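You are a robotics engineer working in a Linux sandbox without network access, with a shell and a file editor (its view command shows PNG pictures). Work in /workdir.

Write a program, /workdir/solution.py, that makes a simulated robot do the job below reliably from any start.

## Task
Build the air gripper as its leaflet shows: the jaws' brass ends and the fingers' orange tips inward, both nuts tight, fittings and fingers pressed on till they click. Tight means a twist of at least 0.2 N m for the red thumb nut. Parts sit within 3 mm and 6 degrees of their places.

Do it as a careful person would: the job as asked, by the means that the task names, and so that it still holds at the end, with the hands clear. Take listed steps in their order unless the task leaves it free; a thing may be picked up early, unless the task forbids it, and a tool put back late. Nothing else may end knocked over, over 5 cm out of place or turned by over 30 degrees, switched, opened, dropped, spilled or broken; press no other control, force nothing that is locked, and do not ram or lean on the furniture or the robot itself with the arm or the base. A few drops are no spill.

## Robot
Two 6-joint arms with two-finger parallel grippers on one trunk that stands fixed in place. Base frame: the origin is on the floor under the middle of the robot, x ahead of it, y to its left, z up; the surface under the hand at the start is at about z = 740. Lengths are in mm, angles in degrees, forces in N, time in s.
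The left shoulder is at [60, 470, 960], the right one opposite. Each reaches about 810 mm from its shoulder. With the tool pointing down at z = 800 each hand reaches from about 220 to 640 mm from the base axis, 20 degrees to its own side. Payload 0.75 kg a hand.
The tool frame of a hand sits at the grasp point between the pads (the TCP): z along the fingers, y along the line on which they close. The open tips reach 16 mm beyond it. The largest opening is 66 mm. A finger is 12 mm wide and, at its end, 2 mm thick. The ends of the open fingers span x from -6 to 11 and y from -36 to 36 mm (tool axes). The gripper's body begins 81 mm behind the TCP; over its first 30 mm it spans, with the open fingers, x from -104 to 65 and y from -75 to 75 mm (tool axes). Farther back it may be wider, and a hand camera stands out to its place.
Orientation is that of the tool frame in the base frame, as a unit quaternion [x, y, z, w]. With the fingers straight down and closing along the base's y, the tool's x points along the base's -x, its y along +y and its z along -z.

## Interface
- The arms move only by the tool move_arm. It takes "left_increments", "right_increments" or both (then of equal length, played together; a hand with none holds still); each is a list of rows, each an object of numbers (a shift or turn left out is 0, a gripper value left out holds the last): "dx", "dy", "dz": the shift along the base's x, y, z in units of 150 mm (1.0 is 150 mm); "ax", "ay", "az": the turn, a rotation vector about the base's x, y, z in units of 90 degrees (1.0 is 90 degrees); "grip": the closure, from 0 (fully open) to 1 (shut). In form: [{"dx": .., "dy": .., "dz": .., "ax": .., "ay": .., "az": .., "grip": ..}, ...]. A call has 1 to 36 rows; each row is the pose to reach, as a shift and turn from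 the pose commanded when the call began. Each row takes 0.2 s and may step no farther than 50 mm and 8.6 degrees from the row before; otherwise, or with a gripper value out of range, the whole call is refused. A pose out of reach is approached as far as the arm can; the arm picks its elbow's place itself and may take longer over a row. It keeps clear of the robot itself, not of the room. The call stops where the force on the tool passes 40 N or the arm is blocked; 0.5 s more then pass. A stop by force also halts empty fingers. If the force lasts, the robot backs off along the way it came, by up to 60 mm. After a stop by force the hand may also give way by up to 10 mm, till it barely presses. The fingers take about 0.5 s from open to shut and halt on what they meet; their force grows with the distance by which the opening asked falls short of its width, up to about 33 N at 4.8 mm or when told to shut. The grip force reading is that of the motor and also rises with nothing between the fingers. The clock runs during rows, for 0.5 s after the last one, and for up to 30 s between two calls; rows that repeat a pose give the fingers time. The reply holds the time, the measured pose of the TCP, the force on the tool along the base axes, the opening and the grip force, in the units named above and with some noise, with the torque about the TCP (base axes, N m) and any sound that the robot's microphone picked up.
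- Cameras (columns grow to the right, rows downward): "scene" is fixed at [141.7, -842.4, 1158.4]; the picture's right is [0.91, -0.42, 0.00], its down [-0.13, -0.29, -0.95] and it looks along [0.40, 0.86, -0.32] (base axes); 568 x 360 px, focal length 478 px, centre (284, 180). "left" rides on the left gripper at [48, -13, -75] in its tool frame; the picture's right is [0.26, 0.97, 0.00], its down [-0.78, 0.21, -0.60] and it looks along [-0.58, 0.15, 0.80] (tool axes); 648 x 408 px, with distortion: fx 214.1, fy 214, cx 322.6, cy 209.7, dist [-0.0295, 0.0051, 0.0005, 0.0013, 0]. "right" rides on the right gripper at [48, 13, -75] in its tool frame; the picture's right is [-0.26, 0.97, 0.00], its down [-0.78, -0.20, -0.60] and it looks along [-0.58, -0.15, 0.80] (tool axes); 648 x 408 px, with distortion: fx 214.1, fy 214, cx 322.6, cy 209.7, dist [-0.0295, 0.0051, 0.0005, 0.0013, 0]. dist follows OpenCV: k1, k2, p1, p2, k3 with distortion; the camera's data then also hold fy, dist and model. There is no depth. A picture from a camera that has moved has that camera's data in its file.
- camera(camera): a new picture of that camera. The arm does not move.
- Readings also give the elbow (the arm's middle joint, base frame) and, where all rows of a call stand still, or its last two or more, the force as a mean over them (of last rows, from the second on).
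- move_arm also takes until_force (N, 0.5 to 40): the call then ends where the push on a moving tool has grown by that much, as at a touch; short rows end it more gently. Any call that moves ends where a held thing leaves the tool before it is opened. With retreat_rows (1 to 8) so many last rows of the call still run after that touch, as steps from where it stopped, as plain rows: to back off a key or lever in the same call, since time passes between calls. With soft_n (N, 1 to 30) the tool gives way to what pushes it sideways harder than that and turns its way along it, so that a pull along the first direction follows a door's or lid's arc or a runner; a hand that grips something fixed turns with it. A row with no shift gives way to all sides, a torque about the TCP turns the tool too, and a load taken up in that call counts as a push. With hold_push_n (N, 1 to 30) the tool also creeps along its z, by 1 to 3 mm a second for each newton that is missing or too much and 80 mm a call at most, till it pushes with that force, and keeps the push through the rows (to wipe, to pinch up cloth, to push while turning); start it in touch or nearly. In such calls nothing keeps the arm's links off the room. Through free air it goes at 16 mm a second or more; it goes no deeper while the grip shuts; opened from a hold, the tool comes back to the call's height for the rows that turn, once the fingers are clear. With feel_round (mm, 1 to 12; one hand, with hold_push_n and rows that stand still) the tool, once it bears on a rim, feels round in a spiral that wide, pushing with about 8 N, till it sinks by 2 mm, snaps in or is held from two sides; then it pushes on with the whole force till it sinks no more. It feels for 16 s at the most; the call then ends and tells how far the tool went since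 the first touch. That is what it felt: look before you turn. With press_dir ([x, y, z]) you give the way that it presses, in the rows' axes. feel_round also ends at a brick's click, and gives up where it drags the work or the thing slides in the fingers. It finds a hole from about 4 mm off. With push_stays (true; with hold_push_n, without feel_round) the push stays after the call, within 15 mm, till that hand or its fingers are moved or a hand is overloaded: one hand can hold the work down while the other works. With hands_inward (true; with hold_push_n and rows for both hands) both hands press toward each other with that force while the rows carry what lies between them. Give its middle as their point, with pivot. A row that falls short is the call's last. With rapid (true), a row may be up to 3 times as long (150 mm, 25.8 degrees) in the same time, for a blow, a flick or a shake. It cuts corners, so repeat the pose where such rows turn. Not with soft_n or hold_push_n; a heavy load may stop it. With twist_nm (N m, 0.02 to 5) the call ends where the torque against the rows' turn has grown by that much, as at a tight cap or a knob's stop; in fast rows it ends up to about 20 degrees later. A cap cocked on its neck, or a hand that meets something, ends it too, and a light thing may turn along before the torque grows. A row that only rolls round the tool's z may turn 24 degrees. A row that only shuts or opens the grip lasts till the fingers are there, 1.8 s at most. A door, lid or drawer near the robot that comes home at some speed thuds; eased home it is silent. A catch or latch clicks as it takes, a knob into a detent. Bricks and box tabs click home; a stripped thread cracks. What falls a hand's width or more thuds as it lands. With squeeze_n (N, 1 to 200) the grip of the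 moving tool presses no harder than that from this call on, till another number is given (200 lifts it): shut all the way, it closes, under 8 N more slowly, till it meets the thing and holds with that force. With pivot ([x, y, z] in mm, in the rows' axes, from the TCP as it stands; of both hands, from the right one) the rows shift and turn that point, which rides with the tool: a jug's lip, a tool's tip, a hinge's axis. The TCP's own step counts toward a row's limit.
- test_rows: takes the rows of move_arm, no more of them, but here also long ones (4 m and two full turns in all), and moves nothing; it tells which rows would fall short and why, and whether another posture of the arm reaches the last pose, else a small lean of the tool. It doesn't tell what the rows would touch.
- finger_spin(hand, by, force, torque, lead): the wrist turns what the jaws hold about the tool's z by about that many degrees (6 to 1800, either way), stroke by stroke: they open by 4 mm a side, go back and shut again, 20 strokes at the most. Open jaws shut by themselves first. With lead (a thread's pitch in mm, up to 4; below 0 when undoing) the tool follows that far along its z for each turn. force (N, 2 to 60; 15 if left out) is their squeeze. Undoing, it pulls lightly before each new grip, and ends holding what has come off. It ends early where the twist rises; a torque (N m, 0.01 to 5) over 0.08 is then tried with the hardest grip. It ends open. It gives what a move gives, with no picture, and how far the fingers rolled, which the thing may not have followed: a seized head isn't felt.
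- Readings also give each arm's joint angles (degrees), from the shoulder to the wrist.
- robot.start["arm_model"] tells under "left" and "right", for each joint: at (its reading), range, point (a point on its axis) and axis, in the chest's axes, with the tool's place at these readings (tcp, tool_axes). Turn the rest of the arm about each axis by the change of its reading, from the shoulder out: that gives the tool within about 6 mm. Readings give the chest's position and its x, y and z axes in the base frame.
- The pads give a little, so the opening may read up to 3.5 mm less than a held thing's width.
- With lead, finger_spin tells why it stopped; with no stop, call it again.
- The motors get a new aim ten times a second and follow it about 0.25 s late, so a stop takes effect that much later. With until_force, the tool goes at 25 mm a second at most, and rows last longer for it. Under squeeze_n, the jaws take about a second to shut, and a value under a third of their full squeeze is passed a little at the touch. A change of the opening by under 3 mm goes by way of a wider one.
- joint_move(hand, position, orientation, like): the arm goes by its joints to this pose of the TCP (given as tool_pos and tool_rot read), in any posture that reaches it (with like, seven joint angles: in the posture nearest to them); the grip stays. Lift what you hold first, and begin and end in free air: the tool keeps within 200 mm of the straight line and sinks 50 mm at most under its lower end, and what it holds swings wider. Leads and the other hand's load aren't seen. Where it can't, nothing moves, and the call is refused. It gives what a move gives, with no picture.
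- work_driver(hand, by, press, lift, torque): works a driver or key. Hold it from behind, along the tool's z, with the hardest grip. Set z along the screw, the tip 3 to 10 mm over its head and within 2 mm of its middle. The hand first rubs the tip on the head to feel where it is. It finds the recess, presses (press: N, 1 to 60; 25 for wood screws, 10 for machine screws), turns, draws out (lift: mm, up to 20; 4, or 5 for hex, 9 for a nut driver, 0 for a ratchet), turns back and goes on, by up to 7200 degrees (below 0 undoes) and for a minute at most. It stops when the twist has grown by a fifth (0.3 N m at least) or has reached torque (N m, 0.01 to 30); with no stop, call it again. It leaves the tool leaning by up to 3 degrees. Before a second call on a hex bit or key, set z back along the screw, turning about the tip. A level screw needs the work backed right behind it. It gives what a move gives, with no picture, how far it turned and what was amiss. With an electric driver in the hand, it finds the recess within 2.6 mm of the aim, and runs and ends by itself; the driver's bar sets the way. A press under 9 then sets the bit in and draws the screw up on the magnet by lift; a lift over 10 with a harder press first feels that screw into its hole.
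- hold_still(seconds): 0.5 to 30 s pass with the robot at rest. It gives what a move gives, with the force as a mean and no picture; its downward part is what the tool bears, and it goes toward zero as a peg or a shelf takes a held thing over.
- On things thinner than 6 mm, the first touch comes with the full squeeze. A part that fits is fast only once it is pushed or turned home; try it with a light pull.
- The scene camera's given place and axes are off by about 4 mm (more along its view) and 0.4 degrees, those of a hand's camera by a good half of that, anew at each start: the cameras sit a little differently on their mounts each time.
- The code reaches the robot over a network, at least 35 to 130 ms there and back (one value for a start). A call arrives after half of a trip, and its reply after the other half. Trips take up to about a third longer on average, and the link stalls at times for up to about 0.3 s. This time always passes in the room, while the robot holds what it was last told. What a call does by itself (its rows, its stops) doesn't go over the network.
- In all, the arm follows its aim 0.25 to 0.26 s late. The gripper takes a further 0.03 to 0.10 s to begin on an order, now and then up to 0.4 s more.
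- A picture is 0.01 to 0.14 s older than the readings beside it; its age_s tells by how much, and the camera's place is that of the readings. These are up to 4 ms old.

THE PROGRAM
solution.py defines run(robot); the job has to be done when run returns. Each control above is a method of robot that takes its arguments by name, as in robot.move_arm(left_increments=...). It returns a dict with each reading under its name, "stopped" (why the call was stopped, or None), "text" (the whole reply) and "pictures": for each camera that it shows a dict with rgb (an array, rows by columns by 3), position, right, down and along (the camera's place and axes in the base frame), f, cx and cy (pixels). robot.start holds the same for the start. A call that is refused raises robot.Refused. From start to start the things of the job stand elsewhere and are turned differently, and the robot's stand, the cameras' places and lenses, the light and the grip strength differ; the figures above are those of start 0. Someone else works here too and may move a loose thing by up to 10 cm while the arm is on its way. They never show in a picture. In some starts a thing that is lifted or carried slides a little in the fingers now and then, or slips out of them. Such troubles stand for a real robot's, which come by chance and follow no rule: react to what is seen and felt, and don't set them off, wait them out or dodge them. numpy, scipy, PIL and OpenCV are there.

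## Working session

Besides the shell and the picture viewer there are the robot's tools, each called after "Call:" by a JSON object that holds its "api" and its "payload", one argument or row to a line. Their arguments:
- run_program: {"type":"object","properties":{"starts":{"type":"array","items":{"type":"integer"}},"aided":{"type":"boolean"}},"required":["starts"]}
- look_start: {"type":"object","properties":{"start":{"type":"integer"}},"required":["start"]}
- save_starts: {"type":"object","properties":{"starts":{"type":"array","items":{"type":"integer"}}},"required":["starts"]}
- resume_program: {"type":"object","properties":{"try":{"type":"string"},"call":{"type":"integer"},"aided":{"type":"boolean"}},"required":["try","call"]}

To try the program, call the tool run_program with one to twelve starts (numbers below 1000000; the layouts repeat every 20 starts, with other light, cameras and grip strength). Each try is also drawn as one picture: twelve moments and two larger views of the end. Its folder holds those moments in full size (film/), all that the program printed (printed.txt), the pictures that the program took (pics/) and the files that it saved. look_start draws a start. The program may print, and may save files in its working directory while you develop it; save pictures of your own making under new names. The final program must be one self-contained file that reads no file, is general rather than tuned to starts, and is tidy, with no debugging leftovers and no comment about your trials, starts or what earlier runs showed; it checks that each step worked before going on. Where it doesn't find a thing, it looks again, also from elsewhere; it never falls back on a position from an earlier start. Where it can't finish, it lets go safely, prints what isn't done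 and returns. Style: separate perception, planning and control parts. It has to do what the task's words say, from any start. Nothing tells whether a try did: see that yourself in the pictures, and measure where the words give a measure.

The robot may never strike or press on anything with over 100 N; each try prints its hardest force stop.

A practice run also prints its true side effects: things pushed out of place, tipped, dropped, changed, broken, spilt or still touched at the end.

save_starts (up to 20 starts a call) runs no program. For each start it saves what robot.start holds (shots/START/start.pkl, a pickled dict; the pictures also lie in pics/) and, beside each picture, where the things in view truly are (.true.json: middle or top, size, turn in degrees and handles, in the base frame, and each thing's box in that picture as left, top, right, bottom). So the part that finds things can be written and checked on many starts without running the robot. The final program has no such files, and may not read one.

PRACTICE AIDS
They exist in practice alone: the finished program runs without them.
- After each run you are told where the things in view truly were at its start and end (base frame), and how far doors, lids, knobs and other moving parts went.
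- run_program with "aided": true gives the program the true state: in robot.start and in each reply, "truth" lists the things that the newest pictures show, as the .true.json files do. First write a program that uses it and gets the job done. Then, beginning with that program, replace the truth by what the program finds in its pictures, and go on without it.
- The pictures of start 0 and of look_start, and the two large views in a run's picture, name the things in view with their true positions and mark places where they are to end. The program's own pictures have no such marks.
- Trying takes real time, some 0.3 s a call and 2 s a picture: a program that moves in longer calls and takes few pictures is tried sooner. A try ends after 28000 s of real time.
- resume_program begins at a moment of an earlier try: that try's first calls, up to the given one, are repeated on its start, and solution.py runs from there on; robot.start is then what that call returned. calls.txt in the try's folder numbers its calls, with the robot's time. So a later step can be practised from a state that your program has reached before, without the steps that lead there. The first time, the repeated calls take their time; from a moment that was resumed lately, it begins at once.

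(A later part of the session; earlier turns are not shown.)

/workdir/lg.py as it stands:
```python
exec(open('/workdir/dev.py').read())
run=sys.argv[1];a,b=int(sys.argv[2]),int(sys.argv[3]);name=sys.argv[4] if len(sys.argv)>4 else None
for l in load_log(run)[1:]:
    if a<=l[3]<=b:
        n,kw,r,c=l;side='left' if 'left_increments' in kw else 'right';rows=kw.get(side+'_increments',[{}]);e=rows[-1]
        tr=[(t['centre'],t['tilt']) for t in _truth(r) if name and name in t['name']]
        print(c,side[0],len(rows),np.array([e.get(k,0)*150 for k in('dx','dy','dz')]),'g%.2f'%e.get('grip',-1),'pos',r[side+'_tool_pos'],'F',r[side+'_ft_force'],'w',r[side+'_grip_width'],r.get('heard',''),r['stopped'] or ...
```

```bash
cd /workdir && cat src/f_world.py && cat devtail.py
```

```text
# ======================================================================================
# Perception: the things on the table
# ======================================================================================

FARTHEST_STRAY = 220.0
MAP_CELL = 2.0
MAP_X, MAP_Y = np.arange(230, 830, MAP_CELL), np.arange(-480, 330, MAP_CELL)


class Thing:
    """One thing. Its place is in the frame of the hand that holds it or the board it stands in, else of the base."""

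    def __init__(self, kind, estimator):
        self.kind = kind
        self.place = estimator.add(np.eye(4), np.zeros(6))
        self.holder = None
        self.nest = None
        self.seat = None
        self.known = self.met = self.sought = self.staged = False
        self.hints = []
        self.misses = 0
        self.support = 0.0  # dev

    def linked(self):
        if self.holder:
            return self.holder.tool() @ self.place.linked()
        return self.nest.linked() @ self.place.linked() if self.nest else self.place.linked()

    @property
    def pose(self):
        return self.linked().pose if self.holder or self.nest else self.place.value

    @property
    def loose(self):
        return bool(self.kind.keys) and not (self.kind.fixed or self.holder or self.nest or self.seat)

    def slack(self, scale=1.0):
        """How it may have shifted unnoticed."""
        if self.holder:
            return spread_matrix(scale * np.array([1.0, 0.3, 1.5, 1.5, 3.0, 0.0 if self.kind.round else 1.5]))
        return self.kind.play(self.pose, 1.2 * scale, 40 / self.kind.radius * scale)


class View:
    """A picture of a hand's camera, without what the hand's own fingers hide."""

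    def __init__(self, shot, hand):
        self.hand, self.picture = hand, Picture(shot)
        hand.move_to(told_pose(shot) @ inverse(hand.told_mount))
        self.seen, self.missed = set(), set()

    def mask_fingers(self):
        to_camera = inverse(self.hand.mount.value)
        hulls = [apply(to_camera, points) for hull in (FINGER_BLADE, FINGER_KNUCKLE)
                 for points in both_fingers(hull, self.hand.width)]
        self.picture.cover(hulls, 2)

    def from_above(self, image, z):
        """The image as it lies on the level z."""
        grid = np.stack(np.broadcast_arrays(MAP_X[:, None], MAP_Y[None, :], z), -1)
        points = apply(inverse(self.hand.camera().pose), grid)
        pixels = self.picture.project(points)
        usable = self.picture.is_free(pixels) & (points[..., 2] > 0.45 * np.linalg.norm(points, axis=-1))
        return sample(image, pixels) * usable


def patches(top_view, size, count):
    """The places, with their yaws, where a map holds patches of that size."""
    width, length = size
    reach = int(0.5 * np.hypot(width, length) / MAP_CELL) + 6
    x, y = np.meshgrid(*[np.arange(-reach, reach + 1) * MAP_CELL] * 2, indexing="ij")
    yaws = np.arange(-90, 90, 360 / reach) if max(size) > 40 else np.zeros(1)
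    responses = []
    for yaw in np.radians(yaws):
        outside = np.maximum(np.abs(x * np.cos(yaw) + y * np.sin(yaw)) - width / 2,
                             np.abs(y * np.cos(yaw) - x * np.sin(yaw)) - length / 2)
        inside, ring = outside <= 0, (outside > 3) & (outside < 11)
        kernel = (inside / inside.sum() - 0.8 * ring / ring.sum()).astype(np.float32)
        responses.append(cv2.filter2D(top_view.astype(np.float32), -1, kernel, borderType=cv2.BORDER_CONSTANT))
    best, turned = np.max(responses, 0), np.argmax(responses, 0)
    peaks = np.argwhere((best == ndimage.maximum_filter(best, max(7, int(min(size) / MAP_CELL)))) & (best > 0.12))
    peaks = sorted(peaks, key=lambda peak: -best[tuple(peak)])[:count]
    return [(MAP_X[i], MAP_Y[j], yaws[turned[i, j]]) for i, j in peaks]


class World:
    """What is known of the hands and the things, kept up to date from pictures."""

    def __init__(self, start):
        self.filter = Filter()
        self.hands = {side: Hand(start, side, self.filter) for side in ("left", "right")}
        self.things = [Thing(kind, self.filter) for name, kind in KINDS.items() for _ in range(1 + (name in PAIRS))]

    def all(self, name):
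        return [thing for thing in self.things if thing.kind.name == name]

    def one(self, name):
        return self.all(name)[0]

    def known(self, *but):
        return [thing for thing in self.things if thing.known and thing not in but]

    def held_by(self, hand):
        return next((thing for thing in self.things if thing.holder is hand), None)

    def take_in(self, shot, side, *but):
        """Updates everything that a picture shows, and returns the view."""
        view = View(shot, self.hands[side])
        self.calibrate(view)
        view.mask_fingers()
        for thing in self.known(*but):
            if not thing.holder and thing.kind.shape.rows:
                self.observe(view, thing)
        nested = {thing for thing in self.things if thing.nest}
        if nested & view.missed and not nested & view.seen:
            view.missed.add(self.one("board"))
        for thing in self.known():
            if thing in view.missed and thing.loose:
                self.find(view, thing.kind.name, thorough=True)
                if thing.misses > 2:
                    self.lose(thing)
        return view

    def calibrate(self, view):
        """Finds how the camera sits on its mount from the edges of the open fingers."""
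        hand = view.hand
        if hand.calibrations >= 6 or hand.width < 25 or self.held_by(hand):
            return
        seen, shape = Linked(np.eye(4)).seen_from(hand.mount.linked()), finger_outline(hand.width)
        covariance = self.filter.spread(seen) + spread_matrix((0.5, 0.5, 0.5, 0.05, 0.05, 0.05))
        start = search(view.picture, shape, seen.pose, covariance, most=4000)[1]
        match = Match(view.picture, shape, seen.pose, covariance, start, noise=0.5)
        if match.support > 0.45:
            self.absorb(seen, match)
            hand.calibrations += 1

    def absorb(self, seen, match):
        step = gap(match.pose, seen.pose)
        self.filter.update(seen, match.information, match.pull + match.information @ step,
                           match.floor + np.diag(np.square(0.05 * step)))

    def screens(self, camera, kind, place, *but):
        """The other things that may stand between the camera and a thing of that kind, in the camera's frame."""
        back = inverse(camera)
        middle = apply(back @ place, kind.middle)
        found = []
        for other in self.known(*but):
            at = back @ other.pose
            centre = apply(at, other.kind.middle)
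            share = np.clip(centre @ middle / (middle @ middle), 0, 1)
            if np.linalg.norm(centre - share * middle) < other.kind.radius + kind.radius:
                found.append((other.kind.shape, at))
        return found

    def match(self, view, thing, slack):
        """Fits a thing near where it is believed to be; returns its linked pose in the camera too."""
        camera = view.hand.camera()
        seen = thing.linked().seen_from(camera)
        axes = thing.holder.tool().pose[:3, :3] if thing.holder else np.eye(3)
        into_camera = both_turned(camera.pose[:3, :3].T @ axes)
        covariance = self.filter.spread(seen) + into_camera @ slack @ into_camera.T
        screens = self.screens(camera.pose, thing.kind, thing.pose, thing)
        start = search(view.picture, thing.kind.shape, seen.pose, covariance, screens)[1]
        return seen, Match(view.picture, thing.kind.shape, seen.pose, covariance, start, screens)

    def rise(self, view, thing):
        """How far a thing that is guided sideways stands above its place, or None if it isn't seen."""
        seen, match = self.match(view, thing, spread_matrix((0.5, 0.5, 4.0, 1.0, 1.0, 0.0)))
        note("rise", thing.kind.name, round(match.support, 2), gap(view.hand.camera().pose @ match.pose, thing.pose))  # dev
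        if match.support < thing.kind.least_support(thing.pose):
            return None
        return (view.hand.camera().pose @ match.pose)[2, 3] - thing.pose[2, 3]

    def observe(self, view, thing, scales=(1.0,)):
        """Looks for a thing where it should be and learns from it. Tells whether it was there.

        A search at a wider scale counts only if it fits clearly better.
        """
        options = [(scale, *self.match(view, thing, thing.slack(scale))) for scale in scales]
        options = [option for option in options if option[2].support >= thing.kind.least_support(thing.pose)] or options
        scale, seen, match = max(options, key=lambda option: option[2].support - 0.045 * option[0])
        if match.support < thing.kind.least_support(thing.pose):
            if match.share > 0.6 and match.expected > 25:
                thing.misses += 1
                view.missed.add(thing)
            return False
        step = gap(match.pose, seen.pose)
        if step @ np.linalg.solve(self.filter.spread(seen) + match.covariance + match.floor, step) > 12:
            if thing.kind.fixed:
                self.filter.loosen(view.hand.drift, spread_matrix(Hand.DRIFT))
            else:
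                self.filter.loosen(thing.place, thing.slack(scale))
        self.absorb(seen, match)
        thing.misses = 0
        thing.support = match.support  # dev
        view.seen.add(thing)
        return True

    def take_up(self, thing, hand, spin, point, grasp):
        """The pads have closed on a point of the thing: they centre it and square it to themselves."""
        ideal = inverse(grasp) @ pose(point)
        pinch = (thing.linked() @ Linked(upright(0, 0, 0, spin) @ pose(point))).seen_from(hand.tool())
        kept = np.array([1.0, 0, 1, 0, 1, 0])
        pinch = Linked(nudged(ideal, kept * gap(pinch.pose, ideal)), kept[:, None] * pinch.slope)
        held = pinch @ Linked(pose(-point))
        carry = carry_over(held.pose[:3, 3] - pinch.pose[:3, 3])
        self.filter.assign(thing.place, held, carry @ spread_matrix((0.4, 0.4, 0.5, 1.5, 1.5, 1.0)) @ carry.T)
        if thing.nest:
            self.filter.loosen(thing.nest.place, thing.nest.slack())
        thing.holder, thing.nest, thing.misses = hand, None, 0

    def put_down(self, thing, place, shift):
        """The thing has been let go and should rest at the pose, give or take a level shift."""
        thing.holder, thing.misses = None, 0
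        self.filter.assign(thing.place, Linked(place), thing.kind.play(place, shift, 30 * shift / thing.kind.radius))

    def lose(self, thing, *hints):
        """The thing isn't where it was believed to be. The hints are poses where it may have ended."""
        note("LOST", thing.kind.name, thing.pose[:3, 3])  # dev
        self.filter.assign(thing.place, Linked(thing.pose), np.zeros((6, 6)))
        thing.holder = thing.nest = thing.seat = None
        thing.known = thing.sought = thing.staged = False
        thing.hints = list(hints)

    def unexplained(self, view):
        """A mask of the picture without the known things, except for the board that others stand on."""
        mask = np.ones(view.picture.free.shape, np.float32)
        back = inverse(view.hand.camera().pose)
        for thing in self.known(self.one("board")):
            for _, corners in thing.kind.shape.solids:
                points = apply(back @ thing.pose, corners)
                if points[:, 2].min() > 5:
                    hull = cv2.convexHull(np.round(view.picture.project(points)).astype(np.int32))
                    cv2.fillConvexPoly(mask, hull, 0)
                    cv2.polylines(mask, [hull], True, 0, 3)
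        return mask

    def on_board(self, x, y):
        board = self.one("board")
        return board.known and (np.abs(apply(inverse(board.pose), (x, y, 0))) < board.kind.corners.max(0))[:2].all()

    def guesses(self, view, kind, thorough):
        """Groups of poses, one group for each patch of the picture that might belong to such a thing."""
        mask = self.unexplained(view)
        small = len(kind.rests) > 1
        rests, levels = (kind.rests, kind.levels + (BOARD_TOP,) * small) if thorough else (kind.rests[:1], kind.levels[:1])
        for rest, level, (stuff, spot, size) in itertools.product(rests, levels, kind.keys):
            spot = apply(rest, spot)
            height = TABLE_Z + level + spot[2]
            top_view = view.from_above(view.picture.stuff(stuff) * mask, height)
            for x, y, yaw in patches(top_view, size, 5 if small else 3):
                if not small:
                    yaws = [yaw, yaw + 180][:3 - len(kind.turns)]
                elif self.on_board(x, y) != (level == BOARD_TOP):
                    continue
                else:
                    yaws = [0] if kind.round and abs(rest[2, 2]) > 0.9 else range(0, 360, 20)
                yield [upright(x, y, height, yaw) @ pose(-spot) @ rest for yaw in yaws]

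    def nests_for(self, name):
        board = self.one("board")
        return [board.pose @ spun(angle) @ pose(nest)
                for nest in NESTS.get(name, ()) for angle in board.kind.turns if board.known]

    def trial(self, view, kind, places):
        """The best match among some rough poses at one height, as (merit, match, resting pose)."""
        camera = view.hand.camera()
        rough = kind.play(places[0], 2.5 + 0.04 * kind.radius, 4.0 if kind.radius > 40 else 6.0, camera.pose[:3, :3].T)
        screens = self.screens(camera.pose, kind, places[0])
        starts = []
        for place in places:
            seen = Linked(place).seen_from(camera)
            covariance = self.filter.spread(seen)
            keep_depth = np.outer(*[np.r_[unit(seen.pose[:3, 3]), 0, 0, 0]] * 2)
            keep_depth[3:, 3:] = np.eye(3)
            covariance = rough + keep_depth @ covariance @ keep_depth
            starts.append((*search(view.picture, kind.shape, seen.pose, covariance, screens, 700), covariance, place))
        starts.sort(key=lambda start: -start[0])
        match, rest = max(((Match(view.picture, kind.shape, start, covariance, start, screens), place)
                           for _, start, covariance, place in starts[:3]), key=lambda option: option[0].support)
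        eye, found = camera.pose[:3, 3], camera.pose @ match.pose
        ray = found[:3, 3] - eye
        merit = match.support - 0.002 * abs(found[2, 3] - rest[2, 3]) - 0.02 * lies(rest)
        found[:3, 3] = eye + ray * (rest[2, 3] - eye[2]) / min(ray[2], -1.0)
        return merit * (match.share > 0.45), match, levelled(found, rest)

    def find(self, view, name, thorough=False):
        """Looks all over the picture for the things of a kind that aren't known or have just been missed.

        A thorough look also expects them fallen over, on the board, in its nests or where hinted.
        """
        kind = KINDS[name]
        missing = [thing for thing in self.all(name) if not thing.known or thing in view.missed and thing.loose]
        if not missing:
            return
        hints = [*self.nests_for(name), *(hint for thing in missing for hint in thing.hints)] if thorough else []
        groups = [*self.guesses(view, kind, thorough), *([hint] for hint in hints)]
        for merit, match, place in sorted((self.trial(view, kind, group) for group in groups), key=lambda trial: -trial[0]):
            if merit < kind.least_support(place) + 0.04:
                continue
            middle = apply(place, kind.middle)
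            taken = any(np.linalg.norm(middle - apply(other.pose, other.kind.middle)) < min(other.kind.radius, 15)
                        for other in self.known(*missing))
            near = [thing for thing in missing if not thing.met or apart(thing.pose, place) < FARTHEST_STRAY]
            if near and not taken:
                thing = min(near, key=lambda thing: apart(thing.pose, place))
                missing.remove(thing)
                self.admit(view, thing, match, place)
                if thorough: note("FOUND", name, thing.known, round(merit, 2), thing.pose[:3, 3], round(yaw_of(thing.pose)), round(tilt_of(thing.pose)))  # dev

    def admit(self, view, thing, match, place):
        """Enters a thing that was just found resting at a pose."""
        before = thing.pose
        self.filter.assign(thing.place, Linked(place), thing.kind.play(place, 30.0, 15.0))
        self.absorb(thing.linked().seen_from(view.hand.camera()), match)
        view.missed.discard(thing)
        thing.known, thing.staged = self.observe(view, thing), False
        if thing.kind.name == "board":
            if thing.met and thing.pose[:3, 0] @ before[:3, 0] < 0:
                self.turn_board()
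            elif thing.known and not thing.met:
                self.fill_nests(view)
        if thing.kind.name == "cover" and thing.known and not thing.met:
            self.put_down(self.one("rest"), levelled(thing.pose, upright(0, 0, TABLE_Z)), 0.0)
            self.one("rest").known = True
        thing.met |= thing.known

    def turn_board(self):
        board = self.one("board")
        self.filter.assign(board.place, board.linked() @ Linked(spun(180)), np.zeros((6, 6)))

    def find_leaflet(self, view):
        """Looks for the leaflet behind the body."""
        leaflet, body = self.one("leaflet"), self.one("body")
        if leaflet.known or not body.known:
            return
        camera = view.hand.camera().pose
        covariance = spread_matrix((18, 18, 0.5, 0.1, 0.1, 2), camera[:3, :3].T)
        matches = []
        for x, y in itertools.product((120, 180, 240), (-60, 0, 60, 120)):
            place = body.pose @ pose((x, y, 0))
            screens = self.screens(camera, leaflet.kind, place)
            start = search(view.picture, leaflet.kind.shape, inverse(camera) @ place, covariance, screens, 600)[1]
            matches.append(Match(view.picture, leaflet.kind.shape, start, covariance, start, screens))
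        best = max(matches, key=lambda match: match.support * match.expected)
        if best.support > 0.5:
            self.admit(view, leaflet, best, levelled(camera @ best.pose, body.pose))

    def fill_nests(self, view):
        """Enters the small parts at their nests in the board, which is turned so that their colours agree."""
        board = self.one("board")
        nests = [(KINDS[name], nest) for name, places in NESTS.items() for nest in places]

        def agreement(place):
            back = inverse(view.hand.camera().pose) @ place
            pixels = view.picture.project(apply(back, [np.add(nest, kind.keys[0][1]) for kind, nest in nests]))
            return sum(sample(cv2.blur(view.picture.stuff(kind.keys[0][0]), (7, 7)), pixel[None])[0]
                       for (kind, _), pixel in zip(nests, pixels))

        if agreement(board.pose @ spun(180)) > agreement(board.pose):
            self.turn_board()
        for name, places in NESTS.items():
            for thing, nest in zip(self.all(name), places):
                self.filter.assign(thing.place, Linked(pose(nest)), spread_matrix((0.5, 0.5, 0.3, 0.3, 0.3, 0)))
                thing.nest, thing.known, thing.met = board, True, True
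        for name in NESTS:
            for thing in self.all(name):
                self.observe(view, thing)


# ---- development only ----
import pickle as _pickle, time as _time, sys as _sys, os as _os, traceback as _tb
np.set_printoptions(precision=1, suppress=True, linewidth=200)
_NAMES={'gripper piston':'piston','jaw guide':'guide','blue cover plate':'cover','sliding jaw':'jaw','yellow sensor':'sensor','gripper finger':'finger','air fitting':'fitting','red thumb nut':'nut','kit board':'board'}
class _Tap:
    """Logs every call."""
    def __init__(self, robot):
        self.robot, self.start, self.Refused, self.log = robot, robot.start, robot.Refused, []
        self.notes = open('notes.txt', 'w'); self.t0 = _time.time(); self.file = open('log.pkl', 'wb'); self.calls = 0; self.time = 0
        self.state = None; self.places = {}; self.tcp = {}
        if RESUME:
            self.state = _pickle.load(open(f'/workdir/runs/{RESUME[0]}/ckpt_{RESUME[1]:04d}.pkl', 'rb'))
            self.calls = RESUME[1]; self.now = robot.start; self.start = self.state['start']
        _pickle.dump(('start', {}, self.start), self.file)
        self.views = open('views.pkl', 'wb')
    def __getattr__(self, name):
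        def call(**kw):
            self.calls += 1
            r = getattr(self.robot, name)(**kw)
            if name != 'camera': _pickle.dump((name, kw, r, self.calls), self.file); self.file.flush()
            self.time = r.get('time', self.time); self.last = r; self.tcp.update({s: np.array(r[s + '_tool_pos']) for s in ('left', 'right') if s + '_tool_pos' in r}); _watch(r)
            extra = [l for l in r['text'].split('\n') if l and not l.startswith(('time', 'left_', 'right_', 'left joints', 'right joints', 'chest', 'truth', 'stops so far'))] if name != 'camera' else []
            if extra or r['stopped']: note('   !!', name, r['stopped'] or '', *[e for e in extra if not r['stopped'] or r['stopped'] not in e])
            return r
        return call
def note(*a):
    print(f'[{_TAP.calls} {_TAP.time:.0f}s]', *a, file=_TAP.notes, flush=True)
def _tap(robot):
    global _TAP
    _TAP = _Tap(robot); return _TAP
def _plain(o):
    return {k: v for k, v in vars(o).items() if isinstance(v, (int, float, bool, str, np.ndarray, np.number, np.bool_, set, tuple)) or v is None}
def _world_state(W):
    return dict(cov=W.filter.covariance.astype(np.float64), values=[u.value for u in W.filter.unknowns], hands={s: _plain(h) for s, h in W.hands.items()},
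                things=[dict(_plain(t), holder=t.holder.side if t.holder else None, nest=bool(t.nest)) for t in W.things])
def _load_world(W, st):
    W.filter.covariance = st['cov'].copy()
    for u, v in zip(W.filter.unknowns, st['values']): u.value = v
    for s, h in W.hands.items(): vars(h).update(st['hands'][s])
    for t, d in zip(W.things, st['things']):
        vars(t).update(d); t.holder = W.hands.get(d['holder']); t.nest = W.one('board') if d.get('nest') else None
def _truth(r):
    t = r.get('truth') or []
    if isinstance(t, dict): t = t.get('things', [])
    return t
def _versus(t, truth):
    c = [x for x in truth if _NAMES.get(x['name']) == t.kind.name]
    if not c: return ''
    m = apply(t.pose, t.kind.middle); x = min(c, key=lambda x: np.linalg.norm(m - x['centre']))
    return f" est-true {np.round(m - x['centre'], 1)} z {x['foot_top_z'][0]:.0f} yaw {x['yaw']:.0f} tilt {x['tilt']}/{tilt_of(t.pose):.0f}"
def _sighted(job, view, t):
    note('   sight', t.kind.name + '(held)' * bool(t.holder), f'{t.support:.2f}' if t in view.seen else 'MISS', _versus(t, _truth(_TAP.last)))
def _nut(seat):
    c = [t for t in _truth(_TAP.last) if "nut" in t["name"]]
    if not c: return ''
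    t = min(c, key=lambda t: np.linalg.norm(np.array(t['centre'][:2]) - seat.pose[:2, 3])); return int(t['yaw']), t['centre'][2]
def _watch(r):
    """Notes things that moved far without being near a hand."""
    for t in _truth(r):
        key = t['name']; old = _TAP.places.setdefault(key, [])
        c = np.array(t['centre'], float)
        if not any(np.linalg.norm(c - o) < 4 for o in old):
            hands = [_TAP.tcp[s] for s in _TAP.tcp]
            if _TAP.calls > 9 and all(np.linalg.norm(c - h) > 45 for h in hands) and len(old) >= 1 + (_NAMES.get(key) in PAIRS): note('   ?? NEW PLACE', key, t['centre'], 'yaw', t['yaw'], 'tilt', t['tilt'], t['foot_top_z'])
            old.append(c)
def _looked(job, view, reply, but=()):
    W = job.world
    _pickle.dump(dict(call=_TAP.calls, side=view.hand.side, shot=reply['pictures'][view.hand.side], world=_world_state(W), truth=_truth(reply),
                      seen=[W.things.index(t) for t in view.seen]), _TAP.views); _TAP.views.flush()
    tool = view.hand.tool().pose
    near = sorted([t for t in W.known(*but) if t.kind.name not in ('board', 'leaflet')], key=lambda t: np.linalg.norm(apply(t.pose, t.kind.middle) - apply(tool, PINCH)))[:2]
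    out = [f"{t.kind.name} {f'{t.support:.2f}' if t in view.seen else 'MISS'}" + _versus(t, _truth(reply)) for t in near]
    note('   look', view.hand.side, '; '.join(out))
def _report(job):
    note('WORLD', '; '.join(f"{t.kind.name} {t.pose[:3, 3].round().astype(int)} {yaw_of(t.pose):.0f} {t.support:.2f}" if t.known else t.kind.name + ' NONE' for t in job.world.things))
def _checkpoint(job, plan=None):
    W = job.world
    st = dict(start=_TAP.start, world=_world_state(W), arms={s: dict(_plain(a), reply={k: v for k, v in a.reply.items() if k != 'pictures'}) for s, a in job.arms.items()}, job=_plain(job),
              seats=[W.things.index(s.part) if s.part else None for s in job.seats])
    if plan: st['plan'] = dict(_plain(plan), thing=W.things.index(plan.thing), hold=HOLDS[plan.thing.kind.name].index(plan.hold), seat=job.seats.index(plan.seat) if plan.seat else None)
    _pickle.dump(st, open(f'ckpt_{_TAP.calls:04d}.pkl', 'wb')); note('CKPT', _TAP.calls)
def _restore(job, st):
    W = job.world; _load_world(W, st['world']); vars(job).update(st['job'])
    for s, a in job.arms.items(): vars(a).update(st['arms'][s])
    for s, i in zip(job.seats, st['seats']):
        if i is not None: s.part = W.things[i]; s.part.seat = s
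    if 'plan' in st:
        d = st['plan']; plan = Plan.__new__(Plan); vars(plan).update(d); plan.thing = W.things[d['thing']]
        plan.hold = HOLDS[plan.thing.kind.name][d['hold']]; plan.seat = job.seats[d['seat']] if d['seat'] is not None else None
        return plan
def _dev_run(job):
    try:
        plan = _restore(job, _TAP.state) if _TAP.state else None
        if _TAP.state: note('RESUMED', *[gap(read_pose(_TAP.now, s), h.read) for s, h in job.world.hands.items() if s + '_tool_pos' in _TAP.now])
        _experiment(job, plan)
    except Exception:
        note(_tb.format_exc()); print(_tb.format_exc()[-300:])
    note('END real', round(_time.time() - _TAP.t0), 'cpu', round(_time.process_time()))
```

```bash
cd /workdir && python3 lg.py 019_start47 45 85 fitting | cut -c1-170; grep -n -B12 -A3 "doesn't click" runs/019_start47/printed.txt | cut -c1-200 | head -90
```

```text
45 r 4 [ 3.5  6.7 46.8] g1.00 pos [396.5, 84.6, 797.6] F [0.9, 1.1, -6.0] w 12.1   [([394.0, 101.0, 784.0], 1), ([450.0, 120.0, 761.0], 0)]
47 r 13 [  80.5 -201.1    4.8] g1.00 pos [481.0, -110.0, 834.3] F [1.7, 0.8, 3.4] w 12.3   [([482.0, -96.0, 823.0], 2), ([450.0, 120.0, 761.0], 0)]
49 r 6 [ -2.7   1.2 -16.9] g1.00 pos [477.2, -107.8, 817.5] F [1.1, 0.3, 2.9] w 12.3   [([478.0, -93.0, 806.0], 2), ([450.0, 120.0, 761.0], 0)]
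51 r 2 [ 5.9 -2.  -1.3] g1.00 pos [477.4, -110.1, 811.3] F [-7.4, -4.9, 2.2] w 12.3   [([479.0, -96.0, 800.0], 2), ([450.0, 120.0, 761.0], 0)]
52 r 1 [ 2.4 -0.1  0.9] g1.00 pos [480.4, -109.6, 812.1] F [-7.6, -6.2, 1.6] w 12.3   [([481.0, -95.0, 801.0], 2), ([450.0, 120.0, 761.0], 0)]
53 r 3 [ -2.8  -2.7 -10.9] g1.00 pos [481.6, -109.2, 807.0] F [1.8, 1.1, 5.0] w 12.3   [([482.0, -95.0, 796.0], 2), ([450.0, 120.0, 761.0], 0)]
54 r 2 [ 0.  -0.1 -4.5] g1.00 pos [481.3, -110.1, 800.7] F [-0.6, 0.3, 3.8] w 12.3   [([482.0, -95.0, 790.0], 2), ([450.0, 120.0, 761.0], 0)]
55 r 2 [ 0.  -0.1 -4.5] g1.00 pos [481.7, -109.8, 798.9] F [0.3, 1.1, 6.1] w 12.3   [([483.0, -95.0, 788.0], 2), ([450.0, 120.0, 761.0], 0)]
56 r 3 [ 0.  -0.2 -6. ] g1.00 pos [482.0, -109.4, 798.6] F [-5.2, -4.6, 15.5] w 12.3   [([483.0, -95.0, 788.0], 1), ([450.0, 120.0, 761.0], 0)]
57 r 3 [ 0.  -0.2 -6. ] g1.00 pos [482.6, -109.1, 798.4] F [-9.8, -7.6, 22.7] w 12.0 snap  [([483.0, -95.0, 788.0], 1), ([450.0, 120.0, 761.0], 0)]
58 r 1 [ 2.4  1.7 15.2] g1.00 pos [482.6, -109.2, 798.5] F [-2.9, -1.7, 9.6] w 12.4 pop  [([483.0, -95.0, 788.0], 2), ([450.0, 120.0, 761.0], 0)]
59 r 4 [ 4.8  6.  41.2] g1.00 pos [483.2, -108.0, 819.9] F [-0.1, 0.7, -5.9] w 12.4   [([484.0, -94.0, 809.0], 1), ([450.0, 120.0, 761.0], 0)]
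60 r 2 [ -7.5  -4.3 -20.4] g1.00 pos [480.8, -111.4, 816.2] F [-6.9, -5.7, 1.5] w 12.4   [([482.0, -97.0, 805.0], 2), ([450.0, 120.0, 761.0], 0)]
62 r 2 [-3.4 -0.6 -6. ] g1.00 pos [479.9, -109.5, 814.1] F [0.3, -0.2, 2.3] w 12.4   [([481.0, -95.0, 803.0], 2), ([450.0, 120.0, 761.0], 0)]
63 r 4 [ 0.6 -1.9 -9.8] g1.00 pos [480.1, -109.8, 808.0] F [2.0, 2.6, 5.3] w 12.4   [([481.0, -95.0, 797.0], 1), ([450.0, 120.0, 761.0], 0)]
64 r 16 [ 4.   3.3 16.6] g1.00 pos [480.9, -110.2, 806.2] F [4.7, 4.3, -6.2] w 12.4   [([482.0, -96.0, 795.0], 2), ([450.0, 120.0, 761.0], 0)]
65 r 2 [ -3.5  -3.8 -21.1] g1.00 pos [480.9, -109.9, 802.7] F [2.2, 2.4, 3.3] w 12.4   [([482.0, -95.0, 791.0], 2), ([450.0, 120.0, 761.0], 0)]
66 r 2 [ 0.  -0.1 -4.5] g1.00 pos [480.9, -110.0, 799.6] F [2.3, 2.8, 4.0] w 12.4   [([482.0, -95.0, 788.0], 2), ([450.0, 120.0, 761.0], 0)]
67 r 3 [ 0.  -0.2 -6. ] g1.00 pos [481.7, -109.8, 798.5] F [-4.1, -4.0, 14.3] w 12.4   [([482.0, -95.0, 787.0], 2), ([450.0, 120.0, 761.0], 0)]
68 r 3 [ 0.  -0.2 -6. ] g1.00 pos [482.5, -109.5, 798.6] F [-7.7, -6.0, 22.2] w 12.4   [([483.0, -95.0, 787.0], 1), ([450.0, 120.0, 761.0], 0)]
69 r 3 [ 0.1 -0.2 -7. ] g1.00 pos [483.3, -109.1, 798.6] F [-11.6, -10.9, 27.7] w 12.6 snap  [([483.0, -95.0, 787.0], 3), ([450.0, 120.0, 761.0], 0)]
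70 r 1 [ 3.2  1.9 22.3] g1.00 pos [483.1, -109.3, 798.6] F [-0.2, 0.3, 7.9] w 12.1 pop  [([483.0, -95.0, 787.0], 3), ([450.0, 120.0, 761.0], 0)]
71 r 4 [ 4.8  6.  41. ] g1.00 pos [482.2, -110.1, 818.5] F [0.9, 1.1, -5.7] w 12.1   [([482.0, -96.0, 807.0], 3), ([450.0, 120.0, 761.0], 0)]
72 r 1 [ -6.7  -2.1 -18.9] g1.00 pos [479.7, -110.6, 817.3] F [-8.2, -6.9, 1.2] w 12.1   [([480.0, -97.0, 806.0], 4), ([450.0, 120.0, 761.0], 0)]
74 r 2 [-1.6 -1.5 -6.9] g1.00 pos [480.6, -110.1, 813.9] F [1.9, 0.7, 3.3] w 12.1   [([481.0, -96.0, 803.0], 2), ([450.0, 120.0, 761.0], 0)]
75 r 4 [ 0.  -0.7 -9.5] g1.00 pos [481.4, -109.3, 807.6] F [2.3, 1.4, 5.2] w 12.1   [([481.0, -95.0, 796.0], 2), ([450.0, 120.0, 761.0], 0)]
76 r 16 [ 4.5  2.7 16.4] g1.00 pos [482.5, -109.5, 805.4] F [8.5, 7.5, -5.9] w 12.1   [([482.0, -95.0, 795.0], 2), ([450.0, 120.0, 761.0], 0)]
77 r 2 [ -3.4  -3.9 -20.9] g1.00 pos [482.5, -109.7, 802.3] F [1.5, 1.4, 3.8] w 12.1   [([482.0, -95.0, 791.0], 2), ([450.0, 120.0, 761.0], 0)]
78 r 2 [ 0.  -0.1 -4.5] g1.00 pos [482.5, -109.8, 798.9] F [0.8, -0.2, 6.6] w 12.1   [([482.0, -95.0, 788.0], 2), ([450.0, 120.0, 761.0], 0)]
79 r 3 [ 0.  -0.2 -6. ] g1.00 pos [482.8, -109.4, 798.5] F [-6.8, -5.2, 16.5] w 12.1 snap  [([482.0, -95.0, 787.0], 1), ([450.0, 120.0, 761.0], 0)]
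80 r 1 [2.  1.4 9.1] g1.00 pos [482.7, -109.6, 798.5] F [-4.7, -3.9, 6.8] w 12.1 pop  [([482.0, -95.0, 787.0], 1), ([450.0, 120.0, 761.0], 0)]
81 r 4 [ 4.7  6.  41.4] g1.00 pos [482.8, -108.8, 818.6] F [1.0, 0.9, -6.0] w 12.1   [([483.0, -94.0, 807.0], 1), ([450.0, 120.0, 761.0], 0)]
82 r 25 [-188.7  -88.   -45.5] g1.00 pos [299.1, -189.2, 798.3] F [1.4, 1.6, 3.4] w 12.1   [([293.0, -185.0, 778.0], 2), ([450.0, 120.0, 761.0], 0)]
84 r 9 [ -1.6   0.2 -25.3] g1.00 pos [299.0, -189.1, 775.4] F [-0.2, -1.5, 12.3] w 12.1   [([293.0, -185.0, 756.0], 2), ([450.0, 120.0, 761.0], 0)]
85 r 1 [0. 0. 0.] g0.67 pos [298.7, -190.6, 772.8] F [2.4, 0.4, 2.0] w 22.5   [([293.0, -186.0, 756.0], 0), ([450.0, 120.0, 761.0], 0)]
1:Trying again: the fitting doesn't click.
2:Trying again: the fitting doesn't click.
3:Trying again: the fitting doesn't click.
```

```bash
cd /workdir && cat lg.py; ls runs | tr '\n' ' '; grep -c "pop" runs/*/notes.txt | grep -v ':0'; grep -n -A45 "PLAN fitting" runs/019_start47/notes.txt | cut -c1-200 | head -130
```

```text
exec(open('/workdir/dev.py').read())
run=sys.argv[1];a,b=int(sys.argv[2]),int(sys.argv[3]);name=sys.argv[4] if len(sys.argv)>4 else None
for l in load_log(run)[1:]:
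    if a<=l[3]<=b:
        n,kw,r,c=l;side='left' if 'left_increments' in kw else 'right';rows=kw.get(side+'_increments',[{}]);e=rows[-1]
        tr=[(t['centre'],t['tilt']) for t in _truth(r) if name and name in t['name']]
        print(c,side[0],len(rows),np.array([e.get(k,0)*150 for k in('dx','dy','dz')]),'g%.2f'%e.get('grip',-1),'pos',r[side+'_tool_pos'],'F',r[side+'_ft_force'],'w',r[side+'_grip_width'],r.get('heard',''),r['stopped'] or '',tr)
002_start0 003_start0 004_start1 004_start10 004_start2 004_start3 004_start4 004_start5 004_start6 004_start7 004_start8 004_start9 005_start0 005_start1 006_start0 007_start0 008_start0 008_start21 008_start42 009_start0 010_start0 011_start0 011_start2 011_start4 012_start1 012_start4 012_start5 013_start0 013_start4 013_start5 014_start0 014_start4 014_start5 015_start101 015_start109 015_start119 016_start24 016_start32 016_start33 017_start24 018_start33 018_start39 018_start41 019_start44 019_start47 019_start49 019_start53 019_start55 019_start56 runs/011_start2/notes.txt:1
runs/015_start109/notes.txt:1
runs/018_start41/notes.txt:1
runs/019_start47/notes.txt:3
29:[38 97s] PLAN fitting right lean 24  yaw -114 seat 35
30-[40 104s]    look right nut 0.40 est-true [ 6.6 -3.7  0.5] z 756 yaw 111 tilt 0/0; sensor MISS est-true [ 5.8 -3.8 -0.1] z 744 yaw 111 tilt 0/0
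31-[40 104s]    sight fitting 0.49  est-true [ 6.6 -4.1  0.2] z 745 yaw 111 tilt 0/0
32-[41 106s] lined up [-2.5 -2.9 -2.6 -0.4  0.1  0.3]
33-[42 108s] lined up [-0.8 -0.6 -0.1 -0.2  0.3  0. ]
34-[43 109s] at take, off [ 2.2  3.6  2.3  0.7 -0.2 -0. ]
35-[44 110s] closed 12.2 28.6 [ 2.1  2.5  2.2  0.4 -0.1 -0.3]
36-[46 112s]    look right fitting MISS est-true [ 6.7 -3.6 -1.8] z 767 yaw 108 tilt 3/0; nut 0.39 est-true [ 6.2 -3.6  0.6] z 756 yaw 111 tilt 0/0
37-[46 112s]    sight fitting(held) 0.51  est-true [ 6.9 -3.1 -0.1] z 767 yaw 108 tilt 3/4
38-[46 112s] in hand [-5.8 -0.8 -2.   3.1 -2.1 -0.3]
39-[48 116s]    look right fitting MISS est-true [ 8.2 -3.2 -0.4] z 807 yaw 69 tilt 2/1; body 0.42
40-[48 116s]    sight fitting(held) 0.44  est-true [ 8.3 -3.1 -0.5] z 807 yaw 69 tilt 2/0
41-[48 116s] in hand [-5.8 -0.5 -1.9  2.2 -1.9 -0.2]
42-[49 138s] lined up [ 2.7 -2.4 -0.2  0.   0.2 -0.1]
43-[50 138s]    look right fitting MISS est-true [ 7.7 -3.7 -0.3] z 790 yaw 69 tilt 2/0; body 0.40
44-[50 138s]    sight fitting(held) 0.40  est-true [ 7.7 -3.7 -0.3] z 790 yaw 69 tilt 2/0
45-[50 138s] in hand [-5.8 -0.4 -1.9  1.7 -2.  -0.1]
46-[51 140s] lined up [ 2.4 -0.   1.9 -0.1 -0.2 -0.4]
47-[52 141s] lined up [-0.7 -0.5  0.1  0.2 -0.1 -0.1]
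48-[53 142s] sunk to 6.0 [-1.7 -1.1 -2.8 -0.2  0.1  0. ] [1.8 1.1 5. ]
49-[54 143s] sunk to 1.5 [-1.3 -0.2 -1.  -0.2 -0.   0.1] [-0.6  0.3  3.8]
50-[55 144s] sunk to -3.0 [-1.5 -0.6 -3.8 -0.5  0.3 -0.1] [0.3 1.1 6.1]
51-[56 145s] pushed, off [-1.8 -1.  -0.5 -0.5  0.4 -0.2] [-5.2 -4.6 15.5]
52-[57 146s]    !! move_arm  heard: snap
53-[57 146s] pushed, off [-2.3 -1.4 -0.3 -0.7  0.6 -0.2] [-9.8 -7.6 22.7]
54-[58 147s]    !! move_arm  heard: pop
55-[58 147s] eased, off [-2.3 -1.3 -0.4 -0.7  0.6 -0.1] [-2.9 -1.7  9.6]
56-[58 147s] SETBACK in deliver the fitting doesn't click
57-[60 150s] lined up [-1.1  1.3  0.9  0.2  0.  -0.2]
58-[61 150s]    look right fitting MISS est-true [ 7.8 -3.4  0. ] z 789 yaw 68 tilt 2/0; body 0.39
59-[61 150s]    sight fitting(held) 0.32  est-true [ 7.8 -3.4 -0.1] z 789 yaw 68 tilt 2/0
60-[61 150s] in hand [-5.8 -0.4 -1.7  1.6 -1.9 -0.1]
61-[62 152s] lined up [-0.3 -0.6 -0.9 -0.1  0.   0.3]
62-[63 153s] sunk to 6.0 [-0.3 -0.5 -3.9 -0.2  0.5 -0.3] [2.  2.6 5.3]
63-[64 157s] STIRRED [-1.1 -0.1 -2.  -0.1  0.3 -0.1] [ 4.7  4.3 -6.2]
64-[65 158s] sunk to 1.5 [-1.  -0.4 -3.  -0.2  0.3 -0.4] [2.2 2.4 3.3]
65-[66 159s] sunk to -3.0 [-0.9 -0.3 -4.4 -0.3  0.3 -0.5] [2.3 2.8 4. ]
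66-[67 160s] pushed, off [-1.6 -0.6 -0.4 -0.5  0.5 -0.5] [-4.1 -4.  14.3]
67-[68 162s] pushed, off [-2.3 -1.1 -0.6 -0.7  0.9 -0.3] [-7.7 -6.  22.2]
68-[69 163s]    !! move_arm  heard: snap
69-[69 163s] pushed, off [-3.  -1.5 -0.6 -0.9  1.1 -0.3] [-11.6 -10.9  27.7]
70-[70 164s]    !! move_arm  heard: pop
71-[70 164s] eased, off [-2.8 -1.3 -0.6 -0.9  1.2 -0.4] [-0.2  0.3  7.9]
72-[70 164s] SETBACK in deliver the fitting doesn't click
73-[72 166s] lined up [-0.1  0.5 -0.2  0.2  0.3 -0.5]
74-[73 166s]    look right fitting MISS est-true [ 8.4 -2.7  0. ] z 789 yaw 67 tilt 4/0; body 0.39
--
91:[86 191s] PLAN fitting right lean 0  yaw -135 seat 2
92-[88 197s]    look right finger 0.61 est-true [ 7.3 -4.3 -0. ] z 740 yaw 30 tilt 0/0; jaw 0.45 est-true [ 6.9 -2.3  0.4] z 740 yaw 120 tilt 0/0
93-[88 197s]    sight fitting 0.44  est-true [ 6.  -2.1 -0.1] z 740 yaw 141 tilt 0/0
94-[89 199s] lined up [ 2.  -2.1  0.7  0.   0.3  0. ]
95-[90 201s] at take, off [-0.4  1.  -0.9 -0.3 -0.2  0.2]
96-[91 202s] closed 12.4 29.2 [ 0.5  1.8  0.6 -0.1 -0.4  0.2]
97-[93 204s]    look right fitting MISS est-true [ 6.3 -2.5 -0.2] z 762 yaw 141 tilt 1/0; finger 0.61 est-true [ 7.  -3.8 -0. ] z 740 yaw 30 tilt 0/0
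98-[93 204s]    sight fitting(held) 0.51  est-true [ 6.4 -2.5 -0.3] z 762 yaw 141 tilt 1/0
99-[93 204s] in hand [-1.7 -0.1 -0.9  0.   0.2  0. ]
100-[95 208s]    look right fitting MISS est-true [ 7.4 -1.5 -0.2] z 790 yaw 111 tilt 1/1; body 0.49
101-[95 208s]    sight fitting(held) 0.44  est-true [ 7.5 -1.4 -0.2] z 790 yaw 111 tilt 1/1
102-[95 208s] in hand [-1.9 -0.1 -1.  -0.  -0.2  0. ]
103-[96 210s] lined up [ 0.4 -1.4  0.1  0.1 -0.1 -0.2]
104-[97 210s]    look right fitting MISS est-true [ 7.  -2.3 -0.9] z 791 yaw 112 tilt 0/0; body 0.49
105-[97 210s]    sight fitting(held) 0.46  est-true [ 7.  -2.3 -0.9] z 791 yaw 112 tilt 0/0
106-[97 210s] in hand [-1.9 -0.1 -1.  -0.  -0.2  0. ]
107-[98 212s] lined up [ 0.4  0.4 -0.2 -0.6 -0.1  0.1]
108-[99 213s] sunk to 6.0 [-0.   0.6 -3.   0.   0.4  0.1] [-9.3 -6.9  3.7]
109-[100 214s] sunk to 1.5 [ 0.1  0.2 -2.7  0.2  0.6  0.1] [ 0.2 -0.3  4.2]
110-[101 215s] sunk to -3.0 [ 0.   0.2 -3.5  0.2  0.6 -0. ] [1.9 1.4 5.7]
111-[102 216s]    !! move_arm  heard: snap
112-[102 216s] pushed, off [-0.5 -0.   0.6  0.1  0.6  0.1] [ 5.   5.6 12.8]
113-[103 217s] eased, off [-0.4 -0.1  0.6  0.2  0.8  0. ] [-1.  -0.6  5.4]
114-[106 220s]    look right body 0.49; jaw MISS est-true [ 6.5 -1.9  0.4] z 740 yaw 120 tilt 0/0
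115-[106 220s] rise fitting 0.57 [-0.7  0.1  2.5  0.2 -0.2  0.1]
116-[106 220s] SEATED fitting 2.5
117:[106 220s] PLAN fitting left lean 5  yaw 141 (array([330., -50.]), 0) 6
118-[109 228s]    look left sensor 0.62 est-true [ 4.5 -1.9  0.2] z 744 yaw 111 tilt 0/0; nut 0.64 est-true [ 5.1 -1.6  0.7] z 756 yaw 111 tilt 0/0
119-[109 228s]    sight fitting 0.50  est-true [ 5.3 -1.2  0.2] z 745 yaw 111 tilt 0/0
120-[110 230s] lined up [-0.2 -0.4  0.4  0.2 -0.4  0.1]
121-[111 232s] at take, off [ 0.6 -0.7 -0.5  0.1  0.2 -0.3]
122-[112 233s] closed 12.3 29.1 [ 1.1 -0.4 -0.  -0.1  0.1 -0.3]
123-[115 238s]    look left fitting MISS est-true [ 5.3 -1.7 -0.1] z 751 yaw 89 tilt 1/1; jaw 0.40 est-true [ 6.1 -1.6  0.4] z 740 yaw 120 tilt 0/0
124-[115 238s]    sight fitting(held) 0.54  est-true [ 5.6 -2.   0.1] z 751 yaw 89 tilt 1/1
125-[115 238s] in hand [-1.5  0.   0.  -0.   0.1  0. ]
126-[116 241s] down, off [-0.7  1.6 -0.7 -0.   0.  -0.1] [ 3.  -5.9 10.3]
127:[118 243s] PLAN fitting right lean 0  yaw -120 seat 1
128-[121 251s]    look right jaw 0.36 est-true [ 6.1 -1.6  0.5] z 740 yaw 120 tilt 0/0; nut 0.59 est-true [ 4.8 -0.8  0.9] z 756 yaw 111 tilt 0/0
129-[121 251s]    sight fitting 0.42  est-true [ 5.2 -1.3 -0.1] z 740 yaw 89 tilt 0/0
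130-[122 253s] lined up [-1.6  1.1  0.6 -0.3  0.1  0.5]
131-[123 255s] at take, off [-0.4 -1.5 -0.4 -0.3  0.1  0. ]
132-[124 256s] closed 12.2 29.4 [-0.5 -1.8  0.1 -0.3  0.1 -0.1]
133-[126 257s]    look right fitting MISS est-true [ 5.2 -1.6 -0.4] z 765 yaw 89 tilt 0/1; jaw 0.34 est-true [ 6.  -2.   0.5] z 740 yaw 120 tilt 0/0
134-[126 257s]    sight fitting(held) 0.47  est-true [ 5.3 -1.7 -0.3] z 765 yaw 89 tilt 0/0
135-[126 257s] in hand [ 2.  -0.2 -0.3  0.2  0.7  0. ]
136-[128 262s]    look right fitting MISS est-true [ 6.8 -1.7 -0.8] z 796 yaw 44 tilt 0/1; fitting 0.47 est-true [ 6.3 -1.9 -0.1] z 771 yaw 112 tilt 0/0
137-[128 262s]    sight fitting(held) 0.41  est-true [ 6.6 -1.9 -0.7] z 796 yaw 44 tilt 0/2
138-[128 262s] in hand [ 2.5 -0.5 -0.6  0.8  1.4  0. ]
139-[129 264s] lined up [ 0.3 -1.1  0.1 -0.  -0.1 -0.2]
140-[130 264s]    look right fitting MISS est-true [ 6.8 -2.1 -0.3] z 790 yaw 44 tilt 1/0; fitting 0.46 est-true [ 6.3 -1.8 -0. ] z 771 yaw 112 tilt 0/0
141-[130 264s]    sight fitting(held) 0.45  est-true [ 5.9 -2.5 -0.8] z 790 yaw 44 tilt 1/4
142-[130 264s] in hand [ 4.6 -0.5 -0.2  0.5  5.2  0. ]
143-[131 266s] lined up [-2.   0.9 -1.3 -0.1  0.4  0.1]
144-[132 267s] lined up [ 0.7  0.1  0.1 -0.3  0.   0.3]
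145-[133 269s] sunk to 6.0 [ 1.7  0.5  2.8  0.5 -0.6 -0.1] [-8.  -5.5  2.2]
146-[134 270s] sunk to 1.5 [ 1.4  0.9  1.4  0.6 -0.3 -0.2] [-5.7 -4.6  5.2]
147-[135 271s]    !! move_arm  heard: snap
148-[135 271s] sunk to -3.0 [ 0.8  0.1 -2.2  0.5  0.  -0.3] [-5.7 -5.5  8.9]
149-[136 271s] eased, off [ 0.5  0.1  0.9  0.7  0.1 -0.4] [-4.2 -3.3  4.3]
150-[139 274s]    look right body 0.49; fitting 0.45 est-true [ 6.2 -1.8 -0. ] z 771 yaw 112 tilt 0/0
151-[139 274s] rise fitting 0.53 [-0.5  0.1  2.2  0.2 -0.5 -0. ]
152-[139 274s] SEATED fitting 2.2
153-[139 274s] PLAN sensor left lean 5  yaw 141 (array([330., -50.]), 0) 5
154-[142 283s]    look left sensor 0.62 est-true [ 5.1 -1.8  0. ] z 744 yaw 111 tilt 0/0; piston 0.49 est-true [ 6.  -1.4  0.5] z 756 yaw 111 tilt 0/0
155-[142 283s]    sight sensor 0.60  est-true [ 5.  -1.5  0.1] z 744 yaw 111 tilt 0/0
156-[143 284s] lined up [-1.  -1.5  0.7 -0.3 -0.   0.2]
157-[144 286s] at take, off [-0.2  1.  -0.8  0.1  0.1 -0. ]
158-[145 287s] closed 11.8 29.0 [ 0.   1.  -0.6  0.  -0.  -0. ]
159-[148 292s]    look left sensor MISS est-true [ 5.4 -2.1  0.6] z 747 yaw 89 tilt 1/0; jaw 0.42 est-true [ 6.3 -2.2  0.5] z 740 yaw 120 tilt 0/0
160-[148 292s]    sight sensor(held) 0.51  est-true [ 5.8 -2.5  0.6] z 747 yaw 89 tilt 1/1
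161-[148 292s] in hand [-0.1  0.2  0.5 -0.4 -0.7  0. ]
162-[149 295s] down, off [-1.   1.1 -0.8  0.4  0.2  0.1] [-4.6  9.5  4.4]
163-[151 298s] PLAN sensor right lean 20  yaw -120 seat 39
164-[154 307s]    look right jaw 0.36 est-true [ 6.2 -2.2  0.5] z 740 yaw 120 tilt 0/0; nut 0.55 est-true [ 5.2 -1.5  0.7] z 756 yaw 111 tilt 0/0
165-[154 307s]    sight sensor 0.49  est-true [ 5.5 -1.8 -0.3] z 740 yaw 89 tilt 0/0
166-[155 309s] lined up [ 0.1  2.9  2.5  0.3 -0.3  0.1]
167-[156 310s] at take, off [ 0.7 -0.5 -0.8  0.1 -0.1  0.1]
168-[157 312s] closed 11.4 29.4 [-0.1 -1.4 -1.3 -0.   0.   0.2]
169-[159 313s]    look right sensor MISS est-true [ 5.6 -2.7 -0. ] z 763 yaw 89 tilt 1/0; jaw 0.36 est-true [ 6.2 -2.3  0.5] z 740 yaw 120 tilt 0/0
170-[159 313s]    sight sensor(held) 0.59  est-true [ 6.1 -2.2  0.4] z 763 yaw 89 tilt 1/1
171-[159 313s] in hand [ 0.4 -0.4  0.7  0.4 -1.  -0.1]
172-[161 318s]    look right sensor MISS est-true [ 5.9 -1.3 -1.3] z 789 yaw 105 tilt 2/1; fitting MISS est-true [ 6.1 -1.9 -0. ] z 771 yaw 112 tilt 0/0
```

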